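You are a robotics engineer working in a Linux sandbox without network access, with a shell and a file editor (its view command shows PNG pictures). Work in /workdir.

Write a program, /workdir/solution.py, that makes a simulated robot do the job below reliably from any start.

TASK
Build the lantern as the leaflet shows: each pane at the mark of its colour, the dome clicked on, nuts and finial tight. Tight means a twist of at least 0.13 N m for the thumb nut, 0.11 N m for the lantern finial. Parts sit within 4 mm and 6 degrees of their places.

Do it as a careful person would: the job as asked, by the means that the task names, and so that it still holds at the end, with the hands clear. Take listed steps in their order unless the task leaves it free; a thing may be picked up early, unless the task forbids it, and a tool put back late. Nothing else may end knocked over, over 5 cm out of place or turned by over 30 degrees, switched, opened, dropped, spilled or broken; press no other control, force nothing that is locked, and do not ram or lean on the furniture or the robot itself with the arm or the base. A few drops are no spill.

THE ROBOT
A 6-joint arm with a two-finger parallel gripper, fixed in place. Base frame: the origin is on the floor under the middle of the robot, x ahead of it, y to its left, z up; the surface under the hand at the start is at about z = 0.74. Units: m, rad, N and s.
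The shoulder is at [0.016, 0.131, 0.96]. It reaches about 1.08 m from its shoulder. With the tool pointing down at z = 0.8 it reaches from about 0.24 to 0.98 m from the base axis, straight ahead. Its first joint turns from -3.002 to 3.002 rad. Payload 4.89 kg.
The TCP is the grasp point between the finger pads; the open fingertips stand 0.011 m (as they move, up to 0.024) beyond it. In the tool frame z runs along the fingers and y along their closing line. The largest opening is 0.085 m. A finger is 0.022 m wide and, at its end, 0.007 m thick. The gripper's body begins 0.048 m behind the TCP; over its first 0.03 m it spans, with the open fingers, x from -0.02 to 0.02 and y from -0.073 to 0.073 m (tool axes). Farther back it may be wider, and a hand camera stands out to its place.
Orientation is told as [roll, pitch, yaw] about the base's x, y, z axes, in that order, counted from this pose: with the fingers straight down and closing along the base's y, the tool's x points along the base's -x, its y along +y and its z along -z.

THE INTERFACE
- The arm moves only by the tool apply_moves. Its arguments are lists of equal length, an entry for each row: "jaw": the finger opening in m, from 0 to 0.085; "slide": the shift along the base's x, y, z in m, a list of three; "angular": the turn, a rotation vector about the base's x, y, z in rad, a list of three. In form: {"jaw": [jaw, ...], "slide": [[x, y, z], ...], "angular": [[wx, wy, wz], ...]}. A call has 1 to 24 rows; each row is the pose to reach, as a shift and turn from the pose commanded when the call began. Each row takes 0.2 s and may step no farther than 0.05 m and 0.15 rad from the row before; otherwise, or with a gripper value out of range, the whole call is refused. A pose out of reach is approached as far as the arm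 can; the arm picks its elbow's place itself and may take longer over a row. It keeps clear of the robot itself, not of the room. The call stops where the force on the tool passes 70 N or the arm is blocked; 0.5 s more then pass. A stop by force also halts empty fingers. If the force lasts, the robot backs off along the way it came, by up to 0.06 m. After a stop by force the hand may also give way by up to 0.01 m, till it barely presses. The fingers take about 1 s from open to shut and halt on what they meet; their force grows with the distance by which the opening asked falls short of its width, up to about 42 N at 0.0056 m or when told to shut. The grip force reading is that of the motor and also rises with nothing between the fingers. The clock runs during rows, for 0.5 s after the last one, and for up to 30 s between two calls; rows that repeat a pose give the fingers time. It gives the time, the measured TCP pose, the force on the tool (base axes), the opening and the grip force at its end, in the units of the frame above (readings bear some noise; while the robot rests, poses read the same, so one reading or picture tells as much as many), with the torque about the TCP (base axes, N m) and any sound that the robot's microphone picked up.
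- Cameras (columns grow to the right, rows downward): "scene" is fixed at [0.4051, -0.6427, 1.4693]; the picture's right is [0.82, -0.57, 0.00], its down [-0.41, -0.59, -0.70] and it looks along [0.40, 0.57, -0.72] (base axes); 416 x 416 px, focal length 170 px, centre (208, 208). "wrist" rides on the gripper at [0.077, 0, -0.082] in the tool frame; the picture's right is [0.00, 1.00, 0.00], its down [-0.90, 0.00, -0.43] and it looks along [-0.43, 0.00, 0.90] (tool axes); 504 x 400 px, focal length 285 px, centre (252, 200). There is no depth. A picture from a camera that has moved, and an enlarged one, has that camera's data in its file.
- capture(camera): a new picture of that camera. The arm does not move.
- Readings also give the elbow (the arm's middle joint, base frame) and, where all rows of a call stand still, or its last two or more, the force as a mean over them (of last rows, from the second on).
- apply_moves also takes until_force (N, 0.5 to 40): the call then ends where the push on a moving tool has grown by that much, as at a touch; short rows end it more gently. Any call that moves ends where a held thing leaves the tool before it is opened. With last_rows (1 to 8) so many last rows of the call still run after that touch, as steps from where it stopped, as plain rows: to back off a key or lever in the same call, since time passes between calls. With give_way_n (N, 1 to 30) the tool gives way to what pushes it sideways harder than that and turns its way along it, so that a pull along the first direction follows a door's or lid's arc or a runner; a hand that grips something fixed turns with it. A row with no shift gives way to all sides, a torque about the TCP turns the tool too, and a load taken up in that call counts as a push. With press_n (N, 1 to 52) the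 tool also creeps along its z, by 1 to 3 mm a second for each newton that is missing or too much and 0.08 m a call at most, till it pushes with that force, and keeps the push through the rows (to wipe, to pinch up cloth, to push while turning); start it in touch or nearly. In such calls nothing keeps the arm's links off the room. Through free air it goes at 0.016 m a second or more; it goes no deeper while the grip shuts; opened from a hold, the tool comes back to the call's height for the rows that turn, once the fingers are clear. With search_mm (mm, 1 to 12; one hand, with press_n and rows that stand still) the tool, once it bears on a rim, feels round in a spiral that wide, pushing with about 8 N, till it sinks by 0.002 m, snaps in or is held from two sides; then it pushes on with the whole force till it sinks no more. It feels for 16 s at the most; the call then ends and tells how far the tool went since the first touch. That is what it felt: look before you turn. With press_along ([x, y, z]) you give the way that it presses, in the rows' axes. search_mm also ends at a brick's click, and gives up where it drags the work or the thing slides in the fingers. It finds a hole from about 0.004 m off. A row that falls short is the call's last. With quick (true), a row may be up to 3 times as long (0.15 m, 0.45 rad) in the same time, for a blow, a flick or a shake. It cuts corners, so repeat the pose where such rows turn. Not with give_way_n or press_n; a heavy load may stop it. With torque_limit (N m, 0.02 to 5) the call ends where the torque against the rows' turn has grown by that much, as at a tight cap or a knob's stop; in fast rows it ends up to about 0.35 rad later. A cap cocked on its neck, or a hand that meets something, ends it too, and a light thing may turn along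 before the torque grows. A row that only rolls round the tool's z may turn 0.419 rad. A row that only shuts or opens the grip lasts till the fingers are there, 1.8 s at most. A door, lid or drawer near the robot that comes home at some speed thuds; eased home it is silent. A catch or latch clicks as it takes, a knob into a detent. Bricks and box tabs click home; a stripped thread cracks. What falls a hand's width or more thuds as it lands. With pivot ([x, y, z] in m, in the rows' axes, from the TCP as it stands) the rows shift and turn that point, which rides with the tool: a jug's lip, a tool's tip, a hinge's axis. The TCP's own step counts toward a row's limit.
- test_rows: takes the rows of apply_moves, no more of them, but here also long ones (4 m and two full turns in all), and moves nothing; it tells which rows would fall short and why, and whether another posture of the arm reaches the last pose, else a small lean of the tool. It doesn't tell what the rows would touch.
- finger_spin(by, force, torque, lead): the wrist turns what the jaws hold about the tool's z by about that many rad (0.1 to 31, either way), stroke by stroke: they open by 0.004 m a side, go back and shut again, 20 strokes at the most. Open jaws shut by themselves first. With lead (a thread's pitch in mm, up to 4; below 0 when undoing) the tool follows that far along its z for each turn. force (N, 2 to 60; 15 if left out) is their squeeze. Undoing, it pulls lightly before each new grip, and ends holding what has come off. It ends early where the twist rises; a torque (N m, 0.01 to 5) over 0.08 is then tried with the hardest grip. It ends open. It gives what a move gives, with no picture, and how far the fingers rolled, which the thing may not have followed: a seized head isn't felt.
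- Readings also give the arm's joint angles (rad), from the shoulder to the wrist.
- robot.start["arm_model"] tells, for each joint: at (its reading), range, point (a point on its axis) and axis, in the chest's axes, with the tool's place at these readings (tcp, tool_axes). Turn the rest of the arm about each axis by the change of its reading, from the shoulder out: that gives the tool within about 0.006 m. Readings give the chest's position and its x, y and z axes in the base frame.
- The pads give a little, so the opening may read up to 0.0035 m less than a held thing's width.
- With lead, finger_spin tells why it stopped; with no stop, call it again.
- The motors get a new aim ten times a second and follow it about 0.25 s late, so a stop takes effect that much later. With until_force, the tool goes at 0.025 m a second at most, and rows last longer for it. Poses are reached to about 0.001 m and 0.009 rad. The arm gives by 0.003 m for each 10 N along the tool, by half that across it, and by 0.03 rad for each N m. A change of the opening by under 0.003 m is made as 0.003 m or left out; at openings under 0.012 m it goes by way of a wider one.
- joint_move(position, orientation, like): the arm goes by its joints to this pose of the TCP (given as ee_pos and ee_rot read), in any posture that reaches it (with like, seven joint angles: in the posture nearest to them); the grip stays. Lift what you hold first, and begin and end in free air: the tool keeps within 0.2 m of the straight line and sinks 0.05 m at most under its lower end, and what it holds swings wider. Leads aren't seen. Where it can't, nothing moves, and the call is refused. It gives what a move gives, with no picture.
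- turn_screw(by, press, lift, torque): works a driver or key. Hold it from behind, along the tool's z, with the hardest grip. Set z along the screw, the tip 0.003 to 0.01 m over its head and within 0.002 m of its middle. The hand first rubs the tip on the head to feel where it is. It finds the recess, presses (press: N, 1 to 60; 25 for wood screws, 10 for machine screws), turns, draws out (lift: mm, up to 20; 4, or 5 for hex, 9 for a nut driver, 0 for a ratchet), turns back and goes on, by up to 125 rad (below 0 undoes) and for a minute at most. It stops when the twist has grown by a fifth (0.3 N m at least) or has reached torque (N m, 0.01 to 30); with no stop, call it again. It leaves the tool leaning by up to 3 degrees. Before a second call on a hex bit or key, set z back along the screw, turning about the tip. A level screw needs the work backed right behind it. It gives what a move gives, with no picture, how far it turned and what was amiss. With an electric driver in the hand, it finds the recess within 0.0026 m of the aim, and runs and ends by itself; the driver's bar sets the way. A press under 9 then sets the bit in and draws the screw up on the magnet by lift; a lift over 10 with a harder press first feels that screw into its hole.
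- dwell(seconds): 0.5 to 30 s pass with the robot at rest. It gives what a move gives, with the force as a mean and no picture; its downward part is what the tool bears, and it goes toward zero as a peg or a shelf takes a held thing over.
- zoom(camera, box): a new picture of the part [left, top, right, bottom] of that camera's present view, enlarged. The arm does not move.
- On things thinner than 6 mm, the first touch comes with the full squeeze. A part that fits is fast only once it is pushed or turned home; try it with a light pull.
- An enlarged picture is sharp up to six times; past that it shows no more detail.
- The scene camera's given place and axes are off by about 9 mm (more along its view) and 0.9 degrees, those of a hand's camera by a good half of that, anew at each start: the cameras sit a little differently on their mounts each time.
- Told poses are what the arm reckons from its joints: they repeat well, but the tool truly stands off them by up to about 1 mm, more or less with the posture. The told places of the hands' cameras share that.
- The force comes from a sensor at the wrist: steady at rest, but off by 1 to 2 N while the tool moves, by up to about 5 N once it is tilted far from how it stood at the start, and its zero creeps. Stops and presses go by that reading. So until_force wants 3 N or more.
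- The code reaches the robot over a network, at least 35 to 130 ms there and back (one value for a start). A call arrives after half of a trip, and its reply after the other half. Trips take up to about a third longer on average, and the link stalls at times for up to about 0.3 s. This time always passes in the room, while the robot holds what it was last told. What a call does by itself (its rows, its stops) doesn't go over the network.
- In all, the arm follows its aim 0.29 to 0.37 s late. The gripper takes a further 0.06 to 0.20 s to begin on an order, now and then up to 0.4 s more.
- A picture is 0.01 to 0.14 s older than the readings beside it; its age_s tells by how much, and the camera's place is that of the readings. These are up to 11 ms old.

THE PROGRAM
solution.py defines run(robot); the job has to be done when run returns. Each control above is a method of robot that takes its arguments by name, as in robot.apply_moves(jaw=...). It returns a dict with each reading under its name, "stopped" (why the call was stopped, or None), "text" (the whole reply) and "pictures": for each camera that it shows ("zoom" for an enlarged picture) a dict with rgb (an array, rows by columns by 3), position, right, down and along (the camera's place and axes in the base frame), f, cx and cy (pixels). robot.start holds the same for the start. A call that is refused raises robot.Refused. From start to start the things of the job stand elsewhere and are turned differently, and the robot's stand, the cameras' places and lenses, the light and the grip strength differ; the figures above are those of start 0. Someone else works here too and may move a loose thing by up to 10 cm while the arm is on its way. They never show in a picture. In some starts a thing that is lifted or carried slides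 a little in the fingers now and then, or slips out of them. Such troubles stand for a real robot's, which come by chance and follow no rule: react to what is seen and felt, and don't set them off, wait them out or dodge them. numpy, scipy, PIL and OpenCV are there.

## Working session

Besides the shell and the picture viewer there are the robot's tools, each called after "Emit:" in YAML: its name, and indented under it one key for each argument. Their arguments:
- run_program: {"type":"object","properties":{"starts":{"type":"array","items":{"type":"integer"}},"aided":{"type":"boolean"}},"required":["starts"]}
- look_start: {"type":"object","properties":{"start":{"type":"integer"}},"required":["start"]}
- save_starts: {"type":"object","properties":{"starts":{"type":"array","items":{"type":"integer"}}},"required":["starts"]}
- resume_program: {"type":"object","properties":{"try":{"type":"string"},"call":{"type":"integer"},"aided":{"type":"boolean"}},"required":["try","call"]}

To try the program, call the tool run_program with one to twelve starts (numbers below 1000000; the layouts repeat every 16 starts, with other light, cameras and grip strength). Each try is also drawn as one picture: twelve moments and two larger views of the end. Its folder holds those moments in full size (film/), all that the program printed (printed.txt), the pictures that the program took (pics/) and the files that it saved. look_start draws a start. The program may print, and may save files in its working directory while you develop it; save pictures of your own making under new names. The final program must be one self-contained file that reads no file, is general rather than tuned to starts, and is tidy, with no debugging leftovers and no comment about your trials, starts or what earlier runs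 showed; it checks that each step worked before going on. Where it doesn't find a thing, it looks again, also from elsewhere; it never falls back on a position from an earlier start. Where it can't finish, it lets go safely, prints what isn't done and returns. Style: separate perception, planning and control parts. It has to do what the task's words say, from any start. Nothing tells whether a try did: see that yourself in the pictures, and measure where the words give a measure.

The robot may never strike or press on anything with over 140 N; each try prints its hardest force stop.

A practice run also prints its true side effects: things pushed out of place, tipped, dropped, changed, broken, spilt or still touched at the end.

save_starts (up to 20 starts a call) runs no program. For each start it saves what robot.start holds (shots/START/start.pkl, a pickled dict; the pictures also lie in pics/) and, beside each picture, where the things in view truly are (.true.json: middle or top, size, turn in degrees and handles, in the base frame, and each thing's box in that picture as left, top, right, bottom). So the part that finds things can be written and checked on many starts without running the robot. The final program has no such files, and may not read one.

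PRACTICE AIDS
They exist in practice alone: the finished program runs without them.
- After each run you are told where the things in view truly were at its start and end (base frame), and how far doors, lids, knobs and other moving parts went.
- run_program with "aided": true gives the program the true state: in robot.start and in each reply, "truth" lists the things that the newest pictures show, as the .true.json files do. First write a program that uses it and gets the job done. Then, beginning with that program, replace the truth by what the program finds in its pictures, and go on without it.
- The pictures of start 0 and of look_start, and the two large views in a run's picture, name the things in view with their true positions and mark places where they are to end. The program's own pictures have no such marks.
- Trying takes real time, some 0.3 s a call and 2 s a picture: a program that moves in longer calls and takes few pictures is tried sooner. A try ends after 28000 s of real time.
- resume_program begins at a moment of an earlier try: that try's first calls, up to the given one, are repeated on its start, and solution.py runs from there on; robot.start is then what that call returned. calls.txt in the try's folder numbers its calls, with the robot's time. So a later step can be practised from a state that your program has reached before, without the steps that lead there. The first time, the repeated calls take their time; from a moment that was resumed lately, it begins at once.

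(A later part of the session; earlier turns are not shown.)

View /workdir/dev/v.png

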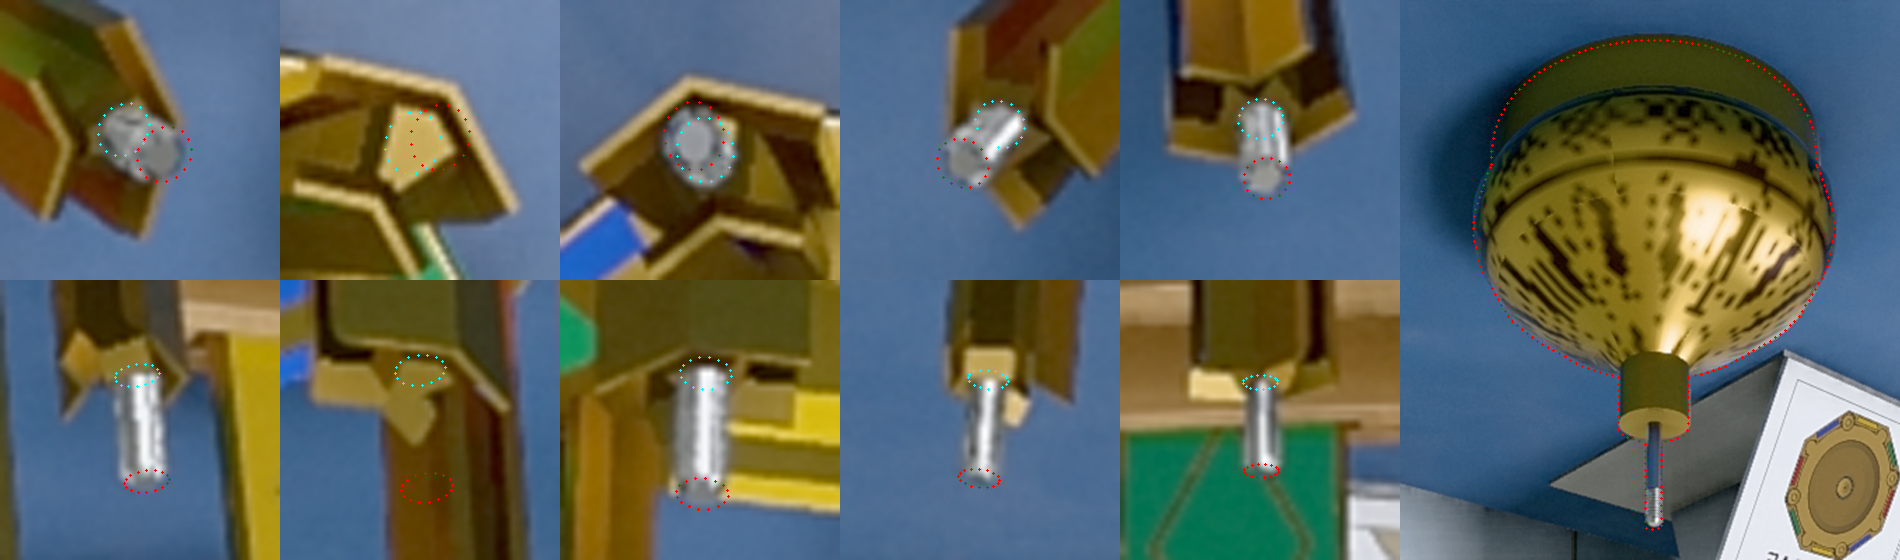

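```bash
cd /workdir && ls && wc -l src/*.py dev/*.py && cat build.sh && cat src/a_common.py src/a_models.py
```

```text
build.sh
dev
pics
runs
shots
solution.py
src
start0
   151 src/a_common.py
   186 src/a_models.py
   320 src/b_find.py
   387 src/b_view.py
    87 src/c_kin.py
   231 src/c_plan.py
    95 src/d_hand.py
   293 src/e_job.py
    40 src/f_steps.py
    44 dev/base0.py
    18 dev/cal1.py
    66 dev/cal2.py
     4 dev/ed.py
    21 dev/fing.py
    13 dev/layouts.py
    23 dev/lib.py
    12 dev/mont.py
    11 dev/r2.py
    46 dev/rec.py
    30 dev/rect.py
    53 dev/replay.py
    32 dev/survey_collect.py
    14 dev/t1.py
    16 dev/t2.py
    13 dev/t3.py
    11 dev/t4.py
    20 dev/t5.py
     9 dev/t_calls.py
    18 dev/t_find.py
    14 dev/t_ov.py
    44 dev/t_prof.py
     7 dev/t_show.py
    12 dev/t_table.py
     4 dev/tail.py
    32 dev/trace.py
     9 dev/x1.py
  2386 total
#!/bin/bash
# build.sh [final | extra.py]
cd /workdir; S=$(ls src/*.py | sort)
S="src/a_common.py src/a_models.py src/b_view.py src/b_find.py src/c_kin.py src/c_plan.py src/d_hand.py $(ls src/e_*.py src/f_*.py 2>/dev/null)"
if [ "$1" = final ]; then cat $S > solution.py; else cat $S dev/rec.py dev/trace.py $1 dev/tail.py > solution.py; fi
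python3 -m pyflakes solution.py 2>/dev/null | grep -v imported; python3 -c "import ast;ast.parse(open('solution.py').read())"
"""Builds the lantern as its leaflet shows: candle holder, candle, eight panes,
crown, four nuts, dome, bead and finial.

Parts of this file: geometry and part models, perception, planning, control,
and the steps of the job. Poses are 4 x 4 matrices in the base frame; units are
m, rad and N.
"""
from dataclasses import dataclass
from functools import cached_property

import cv2
import numpy as np
from scipy import ndimage
from scipy.optimize import linear_sum_assignment
from scipy.spatial import ConvexHull, cKDTree
from scipy.spatial.transform import Rotation

MM = 1e-3
DEG = np.pi / 180
UP = np.array([0.0, 0.0, 1.0])


class Trouble(Exception):
    """A step did not work."""


# ======================================================================
# Geometry
# ======================================================================

def unit(v):
    return v / np.maximum(np.linalg.norm(v, axis=-1, keepdims=True), 1e-12)


def wrap(angle, period=2 * np.pi):
    return (angle + period / 2) % period - period / 2


def level(angle):
    """The level unit vector of that bearing."""
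    return np.array([np.cos(angle), np.sin(angle), 0.0])


def bearing(v):
    return np.arctan2(v[1], v[0])


def rotation(vector):
    return Rotation.from_rotvec(vector).as_matrix()


def rotation_vector(matrix):
    return Rotation.from_matrix(matrix).as_rotvec()


def rotation_between(a, b):
    """The shortest rotation vector that takes direction a to direction b."""
    axis = np.cross(a, b)
    return unit(axis) * np.arctan2(np.linalg.norm(axis), a @ b)


def pose(position=(0, 0, 0), axes=None):
    result = np.eye(4)
    result[:3, 3] = position
    if axes is not None:
        result[:3, :3] = axes
    return result


def standing(position, yaw=0.0):
    return pose(position, rotation(UP * yaw))


def shifted(p, shift):
    return pose(p[:3, 3] + shift, p[:3, :3])


def drawn_back(tool, distance):
    return shifted(tool, -distance * tool[:3, 2])


def inverse(p):
    return pose(-p[:3, :3].T @ p[:3, 3], p[:3, :3].T)


def transform(p, points):
    return np.asarray(points) @ p[:3, :3].T + p[:3, 3]


def lean_of(p):
    """The angle between a pose's z axis and the vertical."""
    return np.arccos(np.clip(p[2, 2], -1, 1))


def blend(a, b, share):
    turn = rotation_vector(b[:3, :3] @ a[:3, :3].T)
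    return pose(a[:3, 3] + share * (b[:3, 3] - a[:3, 3]), rotation(share * turn) @ a[:3, :3])


def apart(a, b):
    """How far two poses differ, with a turn counted at 0.15 m from its axis."""
    turn = rotation_vector(b[:3, :3] @ a[:3, :3].T)
    return max(np.linalg.norm(b[:3, 3] - a[:3, 3]), 0.15 * np.linalg.norm(turn))


def straight(a, b, step=0.02):
    """Poses on the straight way from a to b."""
    return [blend(a, b, share) for share in np.linspace(0, 1, 2 + int(apart(a, b) / step))]


FINGERS_DOWN = np.diag([-1.0, 1.0, -1.0])


def tool_axes(yaw, lean=0.0):
    """Fingers down at this yaw, then leant about their closing line so that
    they point ahead (away from the camera's side) by that angle."""
    return rotation(UP * yaw) @ rotation([0, -lean, 0]) @ FINGERS_DOWN


def circle(radius, z=0.0, centre=(0.0, 0.0), count=48, phase=0.0):
    a = phase + np.arange(count) * 2 * np.pi / count
    return np.stack([centre[0] + radius * np.cos(a), centre[1] + radius * np.sin(a),
                     np.full(count, z)], axis=1)


def box(xs, ys, zs):
    return np.array([[x, y, z] for x in xs for y in ys for z in zs], float)


def planes_of(solid):
    """The faces of a convex solid, as rows of outward normal and offset."""
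    return thinned(ConvexHull(solid).equations, 1e-4)


def is_hidden(points, eye, solids_planes):
    """For each point, whether its line to the eye runs through one of these convex solids."""
    hidden = np.zeros(len(points), bool)
    for planes in solids_planes:
        outside = points @ planes[:, :3].T + planes[:, 3] + 0.15 * MM
        rate = (eye - points) @ planes[:, :3].T
        crossing = -outside / np.where(abs(rate) < 1e-9, 1e-9, rate)
        enters = np.where(rate < -1e-9, crossing, 0).max(axis=1)
        leaves = np.where(rate > -1e-9, crossing, 1).min(axis=1)
        hidden |= enters < leaves
    return hidden


def thinned(points, spacing):
    return points[np.unique(np.round(points / spacing).astype(int), axis=0, return_index=True)[1]]


# ======================================================================
# Models of the parts and of the hand
# ======================================================================

@dataclass(eq=False)
class Shape:
    """A part as a union of convex solids, with its origin in the middle of its foot."""
    name: str
    finish: str
    solids: list
    creases: tuple = ()     # lines along which its surface folds
    windows: tuple = ()     # pairs of rims between which the background shows
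    is_round: bool = True
    grip: tuple = None      # width, height of the pads' hold, and how far the tips go past it

    @cached_property
    def vertices(self):
        return np.vstack(self.solids)

    @cached_property
    def height(self):
        return self.vertices[:, 2].max()

    @cached_property
    def radius(self):
        return np.linalg.norm(self.vertices[:, :2], axis=1).max()

    @cached_property
    def planes(self):
        return [planes_of(solid) for solid in self.solids]

    @cached_property
    def surface(self):
        """Points all over the part, some 4 mm apart."""
        points = []
        for solid in self.solids:
            for a, b, c in solid[ConvexHull(solid).simplices]:
                count = 2 + int(max(np.linalg.norm(b - a), np.linalg.norm(c - a)) / (3 * MM))
                u, v = np.mgrid[0:1:count * 1j, 0:1:count * 1j].reshape(2, -1, 1)
                points.append((a + u * (b - a) + v * (c - a))[(u + v <= 1.001)[:, 0]])
        return thinned(np.vstack(points), 4 * MM)


def turned(*pieces):
    """Solids of revolution, each from its (radius, height) pairs in mm."""
    return [np.vstack([circle(r * MM, z * MM) for r, z in piece]) for piece in pieces]


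def rims(*circles, centre=(0, 0)):
    """Closed level circles from their (radius, height) in mm."""
    return [circle(r * MM, z * MM, centre, 96)[np.r_[0:96, 0]] for r, z in circles]


def slab(length_x, length_y, foot, top):
    return box((-length_x / 2, length_x / 2), (-length_y / 2, length_y / 2), (foot, top)) * MM


def disc(radius, foot, top, centre=(0, 0), count=48, phase=0.0):
    return np.vstack([circle(radius * MM, z * MM, centre, count, phase) for z in (foot, top)])


# The cage: side k faces k * 45 degrees; a post stands between each two sides,
# and every other post has a stud.
SIDE_COLOURS = ("red", "green", "yellow", "blue") * 2
FLOOR_HEIGHT = 20 * MM
POST_HEIGHT = 121 * MM
STUD_HEIGHT = 135 * MM
SLOT_RADIUS = 74.2 * MM
MARKS = ((63.8 * MM, 5.7 * MM, 16 * MM), (83.8 * MM, 3.2 * MM, 18 * MM))  # radius, half sizes
POSTS = [80.4 * MM * level((22.5 + 45 * k) * DEG) for k in range(8)]
STUDS = POSTS[::2]
THREAD_PITCH_MM = 0.8

RACK_POCKETS = np.array([-108, -36, 36, 108]) * MM
RACK_FLOOR, RACK_HEIGHT = 8 * MM, 30 * MM
CROWN_PLATE, COLLAR_RADIUS = 3 * MM, 47.5 * MM
NECK_TOP = 96 * MM

CAGE = Shape("cage", "brass", [disc(95.8, 0, 20, count=8, phase=22.5 * DEG)]
             + [disc(10, 20, 121, post, 12) for post in POSTS]
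             + [disc(2.5, 121, 135, stud, 12) for stud in STUDS], is_round=False)
CROWN = Shape("crown", "brass", [disc(77, 0, 3, count=96), disc(49.5, 3, 20, count=96)]
              + [disc(9 if k % 2 else 12, 0, 3, post, 32) for k, post in enumerate(POSTS)],
              windows=[np.split(disc(45.5, 0, 20, count=96), 2)]
              + [np.split(disc(3.1, 0, 3, stud, 24), 2) for stud in STUDS], is_round=False)
RACK = Shape("rack", "wood", [slab(56, 288, 0, 8), slab(19, 288, 8, 30)], is_round=False)
RACK_LOAD = slab(12, 290, 30, 112)      # the room that a rack's panes may take
PANE = Shape("pane", "glass", [slab(4, 52, 0, 100)], is_round=False, grip=(4, 90, 12))
HOLDER = Shape("candle holder", "brass", turned(
    [(16.5, 0), (16.5, 11.5), (6, 18)], [(6, 18), (6, 40)], [(6, 40), (16, 45), (16, 68)]),
    grip=(32, 59, 8))
CANDLE = Shape("candle", "wax", turned([(10.2, 0), (10.2, 54), (3, 58)]), grip=(20.4, 44, 10))
NUT = Shape("thumb nut", "brass", turned([(9.9, 0), (9.9, 12), (9, 18), (4, 23)]), grip=(19.8, 9, 6))
BEAD = Shape("bead", "green", turned([(9, 0), (14, 7), (14, 17), (9, 24)]), grip=(28, 12, 7))
FINIAL = Shape("finial", "brass", turned(
    [(9, 0), (12, 4), (12, 13), (6, 22)], [(6, 22), (0.8, 36)]), grip=(24, 9, 6))
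DOME = Shape("dome", "brass", turned(
    [(53.5, 0), (53.5, 13)],
    [(53, 13), (57.5, 21), (59, 30), (56, 41), (47, 52), (33, 62), (19, 69)],
    [(19, 69), (11, 76)], [(11, 76), (11, 96)], [(2.4, 96), (2.4, 129)]), grip=(22, 87, 8))


SMALL_PARTS = (HOLDER, CANDLE, NUT, BEAD, FINIAL)
KIT = [CROWN, DOME, RACK, RACK, HOLDER, CANDLE, BEAD, FINIAL] + [NUT] * 4
NOMINAL_TABLE_HEIGHT = 0.74


@dataclass(eq=False)
class Thing:
    """One part and where it is."""
    shape: Shape
    pose: np.ndarray
    colour: str = None
    seat: "Thing" = None    # what carries it: a rack or the cage

    @property
    def position(self):
        return self.pose[:3, 3]

    @property
    def middle(self):
        return transform(self.pose, self.shape.height / 2 * UP)

    @property
    def vertices(self):
        return transform(self.pose, self.shape.vertices)

    @property
    def yaw(self):
        return bearing(self.pose[:3, 0])

    @property
    def upright(self):
        return lean_of(self.pose) < 20 * DEG

    @property
    def solids(self):
        return [transform(self.pose, solid) for solid in self.shape.solids]

    def is_part_of(self, other):
        return self is other or (self.seat is not None and self.seat.is_part_of(other))

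    def __str__(self):
        return f"{self.colour} {self.shape.name}" if self.colour else self.shape.name


def pocket_pose(rack, index):
    return rack.pose @ pose([0, RACK_POCKETS[index], RACK_FLOOR])


def slot_pose(cage, side):
    angle = side * 45 * DEG
    return cage.pose @ standing(SLOT_RADIUS * level(angle) + FLOOR_HEIGHT * UP, angle)


def lying(shape, point, direction):
    """The pose of a round part on its side, with its foot's middle above the point."""
    along = level(direction)
    axes = np.stack([-UP, np.cross(UP, along), along], axis=1)
    return pose(np.asarray(point) + shape.radius * UP, axes)


# The hand camera's nominal place in the tool frame; its axes are right, down, along.
CAMERA_MOUNT = pose([0.077, 0.0, -0.0808],
                    rotation([0, -25.49 * DEG, 0]) @ rotation(UP * 90 * DEG))
PAD_HALF_WIDTH = 11 * MM


def fingertip_depth(opening):
    """How far the fingertips stand beyond the TCP; they swing on links."""
    link = 57 * MM
    return 24 * MM - link + np.sqrt(link ** 2 - (opening / 2 - 6 * MM) ** 2)


def finger_solids(opening):
    """Pads, their backs and their links, in the tool frame."""
    y, tip = opening / 2 / MM, fingertip_depth(opening) / MM
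    one_side = [
        box((-11, 11), (y, y + 7), (tip - 38, tip)),
        box((-8, 8), (y + 7, y + 14), (tip - 38, tip - 9)),
        np.vstack([box((-14, 14), (y, y + 20), [tip - 34]),
                   box((-20, 20), (0.3 * y, 62 + 0.26 * y), [-50]),
                   box((-14, 14), [56 + 0.4 * y], [-33 - 0.25 * y])])]
    return [solid * [MM, side * MM, MM] for solid in one_side for side in (-1, 1)]
```

```bash
cd /workdir && cat src/b_view.py
```

```text
# ======================================================================
# Perception
# ======================================================================

def ramp(x, zero, one):
    return np.clip((x - zero) / (one - zero), 0, 1).astype(np.float32)


def sample(image, pixels):
    """Interpolated values of an image at an array of (column, row) places."""
    flat = np.clip(pixels.reshape(-1, 2) - 0.5, -9, 9999).astype(np.float32)
    count = len(flat)
    flat = np.vstack([flat, np.zeros((1000 - count % 1000, 2), np.float32)]).reshape(-1, 1000, 2)
    values = cv2.remap(image, flat, None, cv2.INTER_LINEAR, borderMode=cv2.BORDER_REPLICATE)
    return values.reshape((-1,) + image.shape[2:])[:count].reshape(pixels.shape[:-1] + image.shape[2:])


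class Camera:
    """What is learnt about a camera: how it truly sits, and how blue it shows the table."""

    def __init__(self):
        self.correction = np.eye(4)
        self.table_blueness = 0.17

    def learn_table_colour(self, views):
        values = np.concatenate([view.blueness[view.channels[2] > 40] for view in views])
        self.table_blueness = np.median(values[values > 0.08])


class View:
    """One picture, with its geometry and its colour maps."""

    def __init__(self, picture, camera, opening=None):
        self.rgb = np.asarray(picture["rgb"], np.float32)
        self.f, self.centre = picture["f"], np.array([picture["cx"], picture["cy"]])
        u, _, vt = np.linalg.svd(np.stack([picture[k] for k in ("right", "down", "along")], axis=1))
        self.told = pose(picture["position"], u @ vt)
        self.size = np.array(self.rgb.shape[1::-1])
        self.camera, self.opening = camera, opening
        self.load = []      # the solids of a held part

    @property
    def pose(self):
        return self.told @ self.camera.correction

    @property
    def tool(self):
        return self.told @ inverse(CAMERA_MOUNT)

    def project(self, points, camera_pose=None):
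        q = transform(inverse(self.pose if camera_pose is None else camera_pose), points)
        return self.centre + self.f * q[..., :2] / np.maximum(q[..., 2:], 5 * MM)

    def on_plane(self, pixels, z):
        rays = np.c_[(pixels - self.centre) / self.f, np.ones(len(pixels))] @ self.pose[:3, :3].T
        eye = self.pose[:3, 3]
        return eye + rays * ((z - eye[2]) / np.minimum(rays[:, 2:], -0.05))

    def scale(self, point):
        """Pixels per metre at that point."""
        return self.f / max(transform(inverse(self.pose), point)[2], 0.02)

    def cover(self, solids, margin=0):
        """The mask of the pixels that these solids hide."""
        mask = np.zeros(self.rgb.shape[:2], np.uint8)
        for solid in solids:
            corners = np.clip(self.project(solid) - 0.5, -4000, 4000).round().astype(np.int32)
            cv2.fillConvexPoly(mask, cv2.convexHull(corners), 1)
        if margin:
            mask = cv2.distanceTransform(1 - mask, cv2.DIST_L2, 3) <= margin
        return mask.astype(np.float32)

    def clear(self, solids=(), finger_margin=2 * MM, load=True):
        """The mask of the pixels hidden neither by the fingers and their load nor by these solids."""
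        mask = 1 - self.cover(list(solids) + (self.load if load else []), 2)
        if self.opening is not None:
            fingers = [transform(self.tool, s) for s in finger_solids(self.opening)]
            mask *= 1 - self.cover(fingers, finger_margin * self.scale(self.tool[:3, 3]))
        mask[:3] = mask[-3:] = mask[:, :3] = mask[:, -3:] = 0
        return mask

    @cached_property
    def smooth(self):
        return cv2.GaussianBlur(self.rgb, (0, 0), 0.8)

    @cached_property
    def channels(self):
        return cv2.split(self.smooth)

    @cached_property
    def blueness(self):
        r, g, b = self.channels
        rest = np.maximum(r, g)
        return (b - rest) / (b + rest + 16)

    @cached_property
    def maps(self):
        """How much each pixel looks like the table, like a part and like each colour."""
        r, g, b = self.channels
        usual = self.camera.table_blueness
        warmth = (r - b) / (r + b + 16)
        hue = (g - b) / np.maximum(r - b, 1)    # 0 for red, 1 for yellow
        bluish = ramp(self.blueness, 0.25 * usual, 0.6 * usual)
        blue = ramp(self.blueness, 1.7 * usual, 2.1 * usual)
        green = ramp((g - r) / (g + r + 16), 0.05, 0.2) * ramp(self.blueness, 0.04, -0.02)
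        warm = ramp(warmth, 0.0, 0.15)
        table = bluish * (1 - blue)
        return {
            "table": table, "part": 1 - table, "bluish": bluish, "blue": blue, "green": green,
            "red": ramp(warmth, 0.15, 0.3) * ramp(hue, 0.4, 0.25),
            "yellow": ramp(warmth, 0.25, 0.45) * ramp(hue, 0.55, 0.7) * (1 - green),
            "brass": warm * ramp(hue, 0.3, 0.45) * (1 - green),
            "wood": warm * (1 - green),
            "wax": (1 - bluish) * (1 - warm) * (1 - green) * ramp(g, 35, 60)}


@dataclass
class Edges:
    """Points on a model's edges as one view should show them."""
    view: View
    points: np.ndarray      # in the base frame
    normals: np.ndarray     # outward, in the picture
    sides: tuple = None     # what is expected inside and outside the edge, if that is known

    def where(self, keep):
        return Edges(self.view, self.points[keep], self.normals[keep], self.sides)

    def within(self, mask):
        return self.where(sample(mask, self.view.project(self.points)) > 0.9)

    def evidence(self, shifts, gap):
        """For each shift of the model, how many points have the expected two sides."""
        pixels = self.view.project(self.points + shifts[:, None])
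        step = gap * self.normals
        if self.sides is None:
            left, here, right = (sample(self.view.smooth, pixels + k * step) for k in (-1, 0, 1))
            return ramp((abs(left - here) + abs(right - here)).max(axis=2), 4, 20).sum(axis=1)
        inner, outer = (self.view.maps[side] for side in self.sides)
        return (sample(inner, pixels - step) * sample(outer, pixels + step)).sum(axis=1)

    def measure(self, reach):
        """The best edge along each normal: its pixel, and whether there is one."""
        expected = self.view.project(self.points)
        steps = np.arange(-np.ceil(reach) - 5, np.ceil(reach) + 5.1, 0.5)
        line = expected[:, None] + steps[:, None] * self.normals[:, None]
        along = self.normals[:, None, ::-1] * [1, -1]
        colours = sum(sample(self.view.rgb, line + k * along) for k in (-1, 0, 1)) / 3
        slope = 2 * np.linalg.norm(ndimage.gaussian_filter1d(colours, 2, axis=1, order=1), axis=2)
        support = 1.0
        if self.sides:
            inner, outer = (ndimage.uniform_filter1d(sample(self.view.maps[side], line), 5, axis=1)
                            for side in self.sides)
            support = inner[:, 4:-16] * outer[:, 16:-4]
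        before, here, after = slope[:, 9:-11], slope[:, 10:-10], slope[:, 11:-9]
        offsets = steps[10:-10]
        is_edge = (here >= before) & (here > after) & (here > 2.5) & (support > 0.3)
        score = is_edge * support * np.sqrt(here) / (1 + (offsets / (reach + 1)) ** 2)
        best = (np.arange(len(score)), score.argmax(axis=1))
        bend = np.minimum(before[best] - 2 * here[best] + after[best], -1e-6)
        offset = offsets[best[1]] + np.clip(0.25 * (before[best] - after[best]) / bend, -0.5, 0.5)
        return expected + offset[:, None] * self.normals, is_edge[best]


class Contour:
    """The outline of a convex solid in a view."""

    def __init__(self, view, solid):
        pixels = view.project(solid)
        order = cv2.convexHull(pixels.astype(np.float32), returnPoints=False)[:, 0]
        self.corners, self.pixels = solid[order], pixels[order]
        sides = np.roll(self.pixels, -1, axis=0) - self.pixels
        self.lengths = np.linalg.norm(sides, axis=1) + 1e-9
        self.normals = unit(sides[:, ::-1] * [1, -1])

    def contains(self, pixels):
        return (pixels @ self.normals.T < (self.pixels * self.normals).sum(axis=1)).all(axis=1)

    def samples(self, spacing):
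        ends = np.cumsum(self.lengths)
        at = np.arange(spacing / 2, ends[-1], spacing)
        side = np.searchsorted(ends, at)
        left = ((ends[side] - at) / self.lengths[side])[:, None]
        following = np.roll(self.corners, -1, axis=0)
        return left * self.corners[side] + (1 - left) * following[side], self.normals[side]


def edge_spacing(view, shape, at):
    return max(2.0, view.scale(at[:3, 3]) * max(shape.radius, shape.height / 2) / 30)


def outline_edges(view, shape, at, sides=("part", "table")):
    """The silhouette of a shape."""
    spacing = edge_spacing(view, shape, at)
    contours = [Contour(view, transform(at, solid)) for solid in shape.solids]
    points, normals = [], []
    for contour in contours:
        p, n = contour.samples(spacing)
        outside = view.project(p) + 0.3 * n
        keep = ~np.any([other.contains(outside) for other in contours], axis=0)
        points.append(p[keep])
        normals.append(n[keep])
    for rims in shape.windows:
        pair = [Contour(view, transform(at, rim)) for rim in rims]
        for contour, other in (pair, pair[::-1]):
            p, n = contour.samples(spacing)
            keep = other.contains(view.project(p))
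            points.append(p[keep])
            normals.append(-n[keep])
    return Edges(view, np.vstack(points), np.vstack(normals), sides)


def crease_edges(view, shape, at):
    """The creases of a shape that it turns to the camera."""
    spacing = edge_spacing(view, shape, at)
    points, normals = [np.zeros((0, 3))], [np.zeros((0, 2))]
    for line in shape.creases:
        steps = np.diff(view.project(transform(at, line)), axis=0)
        marks = np.r_[0, np.cumsum(np.linalg.norm(steps, axis=1) + 1e-9)]
        count = max(6, int(marks[-1] / spacing))
        places = (np.arange(count) + 0.5) / count * marks[-1]
        points.append(np.stack([np.interp(places, marks, line[:, k]) for k in range(3)], axis=1))
        normals.append(unit(steps[np.searchsorted(marks, places) - 1, ::-1] * [1, -1]))
    points = np.vstack(points)
    hidden = is_hidden(points, (inverse(at) @ view.pose)[:3, 3], shape.planes)
    return Edges(view, transform(at, points), np.vstack(normals)).where(~hidden)


def mark_edges(view, at, clear):
    """The borders of the cage's marks; the yellow ones differ too little from brass."""
    result = []
    for colour, looks in (("red", "red"), ("green", "green"), ("blue", "bluish")):
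        points, normals = [], []
        for side in np.flatnonzero(np.array(SIDE_COLOURS) == colour):
            for radius, half_x, half_y in MARKS:
                mark = box((radius - half_x, radius + half_x), (-half_y, half_y), [FLOOR_HEIGHT])
                mark = transform(at @ standing((0, 0, 0), side * 45 * DEG), mark)
                p, n = Contour(view, mark).samples(2.5 * MM * view.scale(mark[0]))
                points.append(p)
                normals.append(n)
        result.append(Edges(view, np.vstack(points), np.vstack(normals), (looks, "brass")).within(clear))
    return result


def motion(twist):
    return pose(twist[3:], rotation(twist[:3]))


def solve(residuals, x, spread, tolerance, weight):
    """Robust Gauss-Newton steps. spread is how far each unknown is expected to be from
    zero; an unknown with no spread stays fixed."""
    x, free = x.copy(), np.flatnonzero(spread)
    for _ in range(4):
        r = residuals(x)
        slopes = np.stack([(residuals(x + 1e-6 * np.eye(len(x))[k]) - r) / 1e-6 for k in free], 1)
        w = weight / (1 + (r / tolerance) ** 2) ** 2
        prior = 1 / spread[free] ** 2
        x[free] -= np.linalg.solve(slopes.T @ (w[:, None] * slopes) + np.diag(prior),
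                                   slopes.T @ (w * r) + prior * x[free])
    return x


@dataclass
class Fit:
    pose: np.ndarray
    share: float    # of the model's visible edge points, those that the pictures bear out
    count: int      # and their number


def fit_edges(edges_at, start, spread, reach, frame=None):
    """Moves a model till its edges lie on those of the pictures.

    edges_at(pose) gives the model's Edges. spread holds the expected turns and shifts
    in frame (by default the base's axes at the model's origin). reach is how far the
    edges may be off at first."""
    frame = pose(start[:3, 3]) if frame is None else frame
    twist, current, share, count = np.zeros(6), start, 0.0, 0
    for distance in np.geomspace(reach, 0.7 * MM, 4):
        matches, total = [], 0
        for edges in edges_at(current):
            total += len(edges.points)
            if len(edges.points):
                scale = edges.view.scale(current[:3, 3])
                pixels, found = edges.measure(max(2.0, distance * scale))
                matches.append((edges.view, transform(inverse(current), edges.points[found]),
                                pixels[found], edges.normals[found] / max(1.0, 0.4 * MM * scale),
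                                min(distance * scale, distance / (0.4 * MM))))
        found = sum(len(match[1]) for match in matches)
        if found < 8:
            return Fit(start, 0.0, 0)

        def moved(x):
            return frame @ motion(x) @ inverse(frame) @ start

        def residuals(x):
            at = moved(x)
            return np.concatenate([((view.project(transform(at, points)) - pixels) * n).sum(axis=1)
                                   for view, points, pixels, n, _ in matches])

        tolerance = max(1.2, 0.7 * max(match[4] for match in matches))
        twist = solve(residuals, twist, np.array(spread, float), tolerance, min(1.0, 80 / found))
        current, count = moved(twist), int((abs(residuals(twist)) < 1.2).sum())
        share = count / total
    return Fit(current, share, count)


def best_shift(edges, centre, radius, step, frame=np.eye(3)):
    """The shift within radius, along the frame's x and y, that the pictures bear out best,
    and the share of the edge points that do."""
    grid = np.arange(-round(radius / step), round(radius / step) + 1) * step
    shifts = np.array([(x, y, 0) for x in grid for y in grid]) @ frame.T
    edges = [e for e in edges if len(e.points)]
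    if not edges:
        return np.zeros(3), 0.0
    votes = sum(e.evidence(shifts, max(1.5, 0.8 * step * e.view.scale(centre))) for e in edges)
    share = votes / sum(len(e.points) for e in edges)
    best = np.argmax(share - 0.02 * np.linalg.norm(shifts, axis=1) / max(radius, step))
    return shifts[best], share[best]


SHOWS_CREASES = 1.3 / MM
ON_TABLE = (0, 0, 10 * DEG, 0.02, 0.02, 0)


def fit_on_table(views, shape, guesses, radius, hidden_by=()):
    """Fits the best of these poses of a shape that rests on the table."""
    masks = [view.clear(hidden_by) for view in views]

    def edges_at(at):
        edges = [outline_edges(view, shape, at).within(clear) for view, clear in zip(views, masks)]
        return edges + [crease_edges(view, shape, at).within(clear) for view, clear in zip(views, masks)
                        if view.scale(at[:3, 3]) > SHOWS_CREASES]

    step = max(radius / 6, 1.5 * MM)
    tried = [(best_shift(edges_at(at), at[:3, 3], radius, step), at) for at in guesses]
    (shift, _), at = max(tried, key=lambda entry: entry[0][1])
    spread = np.array(ON_TABLE)
    if shape.is_round and lean_of(at) < 20 * DEG:
        spread[2] = 0
    return fit_edges(edges_at, shifted(at, shift), spread, 1.5 * step + MM)


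def fit_cage(views, guesses, radius, hidden_by=()):
    """Fits the best of these poses of the cage by its marks. hidden_by holds solids
    that stay where they are; the cage's own posts are allowed for."""
    def edges_at(at, with_posts=True):
        posts = [transform(at, s) for s in CAGE.solids[1:]] if with_posts else []
        return [e for view in views for e in mark_edges(view, at, view.clear(posts + list(hidden_by)))]

    step = max(radius / 6, 1.5 * MM)
    tried = [(best_shift(edges_at(at), at[:3, 3], radius, step), at) for at in guesses]
    (shift, _), at = max(tried, key=lambda entry: entry[0][1])
    return fit_edges(edges_at, shifted(at, shift), ON_TABLE, 1.5 * step + MM)


def calibrate(camera, views, cage_pose):
    """Finds how the hand camera truly sits from views of the cage from many sides.
    Returns the cage's refined pose."""
    matches = []
    for view in views:
        fit = fit_cage([view], [cage_pose @ standing((0, 0, 0), a * DEG) for a in (-3, 0, 3)], 0.02)
        clear = view.clear([transform(fit.pose, s) for s in CAGE.solids[1:]], 8 * MM)
        fit = fit_edges(lambda at: mark_edges(view, at, clear), fit.pose, [0.05] * 3 + [0.02] * 3, 2 * MM)
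        parts = [(e.points, e.normals) + e.measure(2.5) for e in mark_edges(view, fit.pose, clear)
                 if len(e.points)]
        if fit.count >= 60:
            points, normals, pixels, found = (np.concatenate(p) for p in zip(*parts))
            matches.append((view, transform(inverse(fit.pose), points[found]), pixels[found], normals[found]))
    if len(matches) < len(views) - 1:
        raise Trouble("the cage's marks do not show")

    def cage_at(x):
        return pose(x[6:9]) @ cage_pose @ standing((0, 0, 0), x[9])

    def errors(x):
        return [((view.project(transform(cage_at(x), points), view.told @ motion(x[:6])) - pixels)
                 * normals).sum(axis=1) for view, points, pixels, normals in matches]

    x, spread = np.zeros(10), np.array([0.01] * 3 + [4 * MM] * 3 + [0.02, 0.02, 0, 0.1])
    for tolerance in (50, 10, 3):
        x = solve(lambda y: np.concatenate(errors(y)), x, spread, tolerance, 0.2)
    if max(np.percentile(abs(e), 70) / view.scale(cage_pose[:3, 3])
           for e, (view, *_) in zip(errors(x), matches)) > 0.8 * MM:
        raise Trouble("the views of the cage disagree")
    camera.correction = motion(x[:6])
    return cage_at(x)
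```

```bash
cd /workdir && cat src/b_find.py
```

```text
def largest_patch(mask):
    patches, _ = ndimage.label(mask)
    return patches == 1 + np.bincount(patches.ravel(), minlength=2)[1:].argmax()


def table_outline(picture, height):
    """The corners of the table top, roughly, from the fixed camera's picture."""
    view = View(picture, Camera())
    blue = (view.blueness > 0.115) & (view.blueness < 0.3) & (view.channels[2] > 35)
    pixels = np.argwhere(largest_patch(ndimage.binary_opening(blue, np.ones((5, 5)))))[:, ::-1]
    if len(pixels) < 100:
        raise Trouble("the table does not show")
    return cv2.convexHull(view.on_plane(pixels + 0.5, height)[:, :2].astype(np.float32))


class FloorMap:
    """The table from above: where it is bare, and where no view shows it."""

    CELL = 3 * MM
    REACH = 1.35

    def __init__(self, views, height):
        self.height = height
        axis = np.arange(-self.REACH, self.REACH, self.CELL)
        self.shown, seen_bare = np.zeros((2, len(axis), len(axis)), np.uint8)
        self.warm = np.zeros(self.shown.shape, np.float32)
        for view in views:
            corners = self.cells(view.on_plane(box((0, view.size[0]), (0, view.size[1]), [0])[:, :2], height))
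            (x0, y0), (x1, y1) = np.clip([corners.min(axis=0), corners.max(axis=0)], 0, len(axis))
            if x0 == x1 or y0 == y1:
                continue
            x, y = np.meshgrid(axis[x0:x1], axis[y0:y1], indexing="ij")
            pixels = view.project(np.stack([x, y, np.full(x.shape, height + 4 * MM)], axis=-1))
            shown = sample(view.clear(finger_margin=8 * MM), pixels) > 0.9
            self.shown[x0:x1, y0:y1] += shown
            table = cv2.erode(view.maps["table"], np.ones((3, 3)))
            seen_bare[x0:x1, y0:y1] += shown & (sample(table, pixels) > 0.6)
            self.warm[x0:x1, y0:y1] += shown * sample(view.maps["wood"], pixels)
        self.bare = seen_bare > 0.22 * self.shown
        self.warm /= np.maximum(self.shown, 1)

    def cells(self, points):
        return np.round((np.asarray(points)[..., :2] + self.REACH) / self.CELL).astype(int)

    def point(self, cell):
        return np.r_[np.array(cell) * self.CELL - self.REACH, self.height]

    def points(self, mask):
        cells = np.argwhere(mask)
        return np.c_[cells * self.CELL - self.REACH, np.full(len(cells), self.height)]

    def at(self, grid, points):
        cells = np.clip(self.cells(points), 0, len(grid) - 1)
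        return grid[cells[..., 0], cells[..., 1]]

    def footprint(self, solids, margin=0.0):
        mask = np.zeros(self.bare.shape, np.uint8)
        for solid in filter(len, solids):
            cv2.fillConvexPoly(mask, cv2.convexHull(self.cells(solid)[:, ::-1].astype(np.int32)), 1)
        return self.distance_to(mask > 0) <= margin

    def distance_to(self, mask):
        return cv2.distanceTransform((~mask).astype(np.uint8), cv2.DIST_L2, 5) * self.CELL

    @cached_property
    def top(self):
        """The table top: the hull of the largest bare patch."""
        robot_foot = self.footprint([circle(0.36)])
        points = self.points(largest_patch(ndimage.binary_opening(self.bare & ~robot_foot, iterations=4)))
        return self.footprint([points])

    @cached_property
    def inside(self):
        """How far each cell is from the table's edge."""
        return self.distance_to(~self.top)

    def covered_on(self, table):
        return (self.shown > 0) & ~self.bare & (table.inside > 0.01)

    @cached_property
    def covered(self):
        return self.covered_on(self)

    def matches(self, shape, yaws, covered, count):
        """The poses at which a large shape's footprint best fits the covered cells."""
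        rows, columns = np.nonzero(self.shown)
        if not len(rows):
            return []
        window = np.s_[rows.min():rows.max(), columns.min():columns.max()]
        full = (covered * np.clip(0.5 + self.warm, 0, 1))[window].astype(np.float32)
        empty = (~covered)[window].astype(np.float32)
        half = int(shape.radius / self.CELL) + 6
        scores = []
        for yaw in yaws:
            kernel = np.zeros((2 * half + 1, 2 * half + 1), np.uint8)
            for value, solids in ((1, shape.solids), (0, [rims[0] for rims in shape.windows])):
                for solid in solids:
                    cells = np.round(solid @ rotation(UP * yaw).T / self.CELL)[:, 1::-1] + half
                    cv2.fillConvexPoly(kernel, cv2.convexHull(cells.astype(np.int32)), value)
            core = cv2.erode(kernel, np.ones((3, 3))).astype(np.float32)
            rim = (cv2.dilate(kernel, np.ones((11, 11))) - cv2.dilate(kernel, np.ones((3, 3)))).astype(np.float32)
            scores.append(cv2.filter2D(full, -1, core / core.sum()) ** 3 * cv2.filter2D(empty, -1, rim / rim.sum()))
        best, turn = np.max(scores, axis=0), np.argmax(scores, axis=0)
        poses = []
        while len(poses) < count and best.max() > 0.2:
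            x, y = np.unravel_index(best.argmax(), best.shape)
            poses.append(standing(self.point((x + rows.min(), y + columns.min())), yaws[turn[x, y]]))
            best[max(x - 15, 0):x + 15, max(y - 15, 0):y + 15] = 0
        return poses

    def blobs(self, covered):
        """The middles of the covered patches that may be small parts."""
        depth = ndimage.gaussian_filter(self.distance_to(~covered), 1)
        peaks = (depth == ndimage.maximum_filter(depth, 9)) & (depth > 4 * MM) & (depth < 0.03)
        return self.points(peaks)

    @cached_property
    def walls(self):
        """Points of the walls that may stand behind the table's far edges."""
        outside = self.distance_to(self.top)
        ring = (outside > 0.04) & (outside < 0.045)
        points = self.points(ring)
        outward = np.stack([slope[ring] for slope in np.gradient(outside)], axis=1)
        feet = thinned(points[(outward * points[:, :2]).sum(axis=1) > 0], 0.02)
        return np.vstack([feet + z * UP for z in np.arange(0, 0.8, 0.02)])

    @cached_property
    def leaflet(self):
        """Points that fill the leaflet's stand, a wedge behind its straight front edge."""
        white = ndimage.uniform_filter(self.covered * (1 - self.warm), 15) > 0.4
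        paper = largest_patch(white) & self.covered
        rim = self.points(paper & (self.distance_to(self.bare) < 0.012))
        if len(rim) < 150:
            return np.zeros((0, 3))
        middle, lines = self.points(paper).mean(axis=0), []
        for angle in np.arange(0, 180, 1.5) * DEG:
            counts, borders = np.histogram(rim @ level(angle), np.arange(-2, 2, 0.012))
            lines.append((counts.max(), angle, borders[counts.argmax()] + 0.006))
        _, angle, offset = max(lines)
        behind = np.sign(middle @ level(angle) - offset)
        frame = standing(offset * level(angle) + self.height * UP, bearing(behind * level(angle)))
        local = transform(inverse(frame), self.points(paper))
        ends = np.percentile(local[local[:, 0] < 0.06, 1], [0, 100])
        filling = np.mgrid[-0.008:0.21:0.01, ends[0] - 0.005:ends[1] + 0.015:0.01, 0:0.28:0.01].reshape(3, -1).T
        return transform(frame, filling[filling[:, 2] < 1.4 * filling[:, 0] + 0.012])


def views_of(views, point, count):
    """The views that show this point best: unhidden and from close above."""
    shown = [view for view in views if sample(view.clear(finger_margin=8 * MM), view.project(point)) > 0.9]
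    return sorted(shown, key=lambda view: np.linalg.norm(view.pose[:3, 3] - point))[:count]


def finish_share(views, thing):
    """How much of a thing's silhouette has the colour of its material."""
    masks = [view.cover(thing.solids) * view.clear() for view in views]
    total = sum((mask * view.maps[thing.shape.finish]).sum() for view, mask in zip(views, masks))
    return total / max(sum(mask.sum() for mask in masks), 1)


def find_cage(views, floor):
    """The cage's pose, or None."""
    for guess in floor.matches(CAGE, np.arange(0, 45, 15) * DEG, floor.covered, 3):
        turns = [guess @ standing((0, 0, 0), a * DEG) for a in range(0, 180, 5)]
        for view in views_of(views, guess[:3, 3], 3):
            fit = fit_cage([view], turns, 0.018)
            if fit.share > 0.4 and fit.count > 25:
                return fit.pose
    return None


def pane_colour(view, at):
    """The colour of the pane that a view from the front shows at this pose, or None."""
    face = view.project(transform(at, box([0], np.linspace(-19, 19, 9), np.linspace(60, 90, 7)) * MM))
    shares = {colour: sample(view.maps[colour], face).mean() for colour in SIDE_COLOURS}
    colour = max(shares, key=shares.get)
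    return colour if shares[colour] > 0.4 else None


def fit_rack(views, guess, radius, hidden_by=()):
    """Fits a rack's outline, leaving out what its panes may hide."""
    panes = [transform(guess, RACK_LOAD)]
    turns = [guess @ standing((0, 0, 0), a * DEG) for a in (-2, 0, 2)]
    return fit_on_table(views, RACK, turns, radius, panes + list(hidden_by))


def fit_crown(views, guess, radius, turns=(0, 45)):
    fits = [fit_on_table(views, CROWN, [guess @ standing((0, 0, 0), a * DEG)], radius) for a in turns]
    return max(fits, key=lambda fit: fit.share)


def identify(views, point, shapes, hidden_by=()):
    """Which of these small parts stands or lies at the point: (thing, score)."""
    best = (None, 0.0)
    for shape in shapes:
        size = np.array([shape.radius, shape.height / 2])
        if finish_share(views, Thing(Shape("", shape.finish, [disc(6, 4, 16)]), pose(point))) < 0.35:
            continue
        on_side = [lying(shape, point - min(size) * level(a), a) for a in np.arange(0, 360, 20) * DEG]
        for guesses, radius in (([pose(point)], 9 * MM), (on_side, max(size[1] - size[0], 6 * MM))):
            fit = fit_on_table(views, shape, guesses, radius, hidden_by)
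            thing = Thing(shape, fit.pose)
            score = fit.share * min(1.0, finish_share(views, thing) / 0.6)
            if not thing.upright and shape is not FINIAL:
                score -= 0.08
            if score > best[1]:
                best = (thing, score)
    return best


def find_things(views, table, known, wanted, closer):
    """Finds parts of the wanted shapes (a list, with repeats) among what the known things
    leave unexplained. table is the map of the whole table; closer(point) gives closer
    views of a point where these leave a doubt."""
    floor, found = FloorMap(views, table.height), []

    def solids():
        return [solid for thing in known + found for solid in thing.solids]

    def unexplained():
        return floor.covered_on(table) & ~floor.footprint(solids() + [table.leaflet], 6 * MM)

    def missing(shape):
        return wanted.count(shape) - sum(thing.shape is shape for thing in found)

    def is_new(point):
        return all(np.linalg.norm((thing.middle - point)[:2]) > 0.02 for thing in known + found)

    for shape, yaws in ((CROWN, range(0, 45, 5)), (DOME, [0]), (RACK, range(0, 180, 3))):
        for _ in range(missing(shape)):
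            for guess in floor.matches(shape, np.array(yaws) * DEG, unexplained(), 3):
                near = views_of(views, guess[:3, 3], 4)
                fit = (fit_rack(near, guess, 0.012) if shape is RACK else
                       fit_crown(near, guess, 0.012) if shape is CROWN else
                       fit_on_table(near, shape, [guess], 0.012))
                if fit.share > 0.4:
                    found.append(Thing(shape, fit.pose))
                    break

    small = [shape for shape in SMALL_PARTS if shape in wanted]
    tall = solids() + [transform(t.pose, RACK_LOAD) for t in known + found if t.shape is RACK]
    guesses = [(*identify(views_of(views, point, 3), point, small, tall), point)
               for point in (floor.blobs(unexplained()) if small else [])]
    for thing, score, point in sorted(guesses, key=lambda guess: -guess[1]):
        if score > 0.1 and any(map(missing, small)) and is_new(thing.middle):
            if score < 0.7 or not missing(thing.shape):
                thing, score = identify(closer(point), point, list(filter(missing, small)), tall)
            if score > 0.55 and is_new(thing.middle):
                found.append(thing)
    return found


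def fit_thing(views, thing, radius, hidden_by):
    """Fits a thing that should be within radius of where it was."""
    if thing.shape is CAGE:
        return fit_cage(views, [thing.pose], radius, hidden_by)
    if thing.shape is RACK:
        return fit_rack(views, thing.pose, radius, hidden_by)
    return fit_on_table(views, thing.shape, [thing.pose], radius, hidden_by)


def fit_in_hand(view, shape, hold, reach):
    """Fits a held part; the pads leave it free to slide and to turn about their closing line."""
    clear = view.clear(finger_margin=1.5 * MM, load=False)
    pads = view.tool @ pose([0, 0, 0.012])
    askew = 2 * DEG if shape is CROWN else 0.3 * DEG
    return fit_edges(lambda at: outline_edges(view, shape, at, clear), view.tool @ hold,
                     (askew, 1.5 * DEG, askew, 1.5 * MM, 0.6 * MM, 1.5 * MM), reach, pads)


class Scene:
    """What is known of the table and of the things on it."""

    def __init__(self, height):
        self.height = height
        self.floor = None
        self.things = []
        self.held = None        # the thing in the hand
        self.hold = None        # and its pose in the tool frame

    @property
    def cage(self):
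        return self.all(CAGE)[0]

    @property
    def surroundings(self):
        return np.zeros((0, 3)) if self.floor is None else np.vstack([self.floor.walls, self.floor.leaflet])

    def all(self, shape):
        return [thing for thing in self.things if thing.shape is shape]

    def on(self, seat):
        return [thing for thing in self.things if thing.seat is seat]

    def move(self, thing, to):
        """Notes a thing's new pose; what it carries goes along."""
        change = to @ inverse(thing.pose)
        for carried in self.on(thing):
            self.move(carried, change @ carried.pose)
        thing.pose = to

    def refit(self, thing, views, radius=0.012):
        """Updates a thing's pose from new views; returns whether they show it there."""
        fit = fit_thing(views, thing, radius, self.hiding(views[0], thing))
        if fit.share < 0.5 or fit.count < 30:
            return False
        self.move(thing, fit.pose)
        return True

    def hiding(self, view, thing):
        """The solids of the other things that may stand in front of this one."""
        solids, eye = [], view.pose[:3, 3]
        for other in self.things:
            if other is not thing and other is not self.held and other is not thing.seat:
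                gap = np.linalg.norm((other.position - thing.position)[:2])
                if gap < other.shape.radius + thing.shape.radius + np.linalg.norm((eye - thing.position)[:2]):
                    solids += other.solids
        return solids
```

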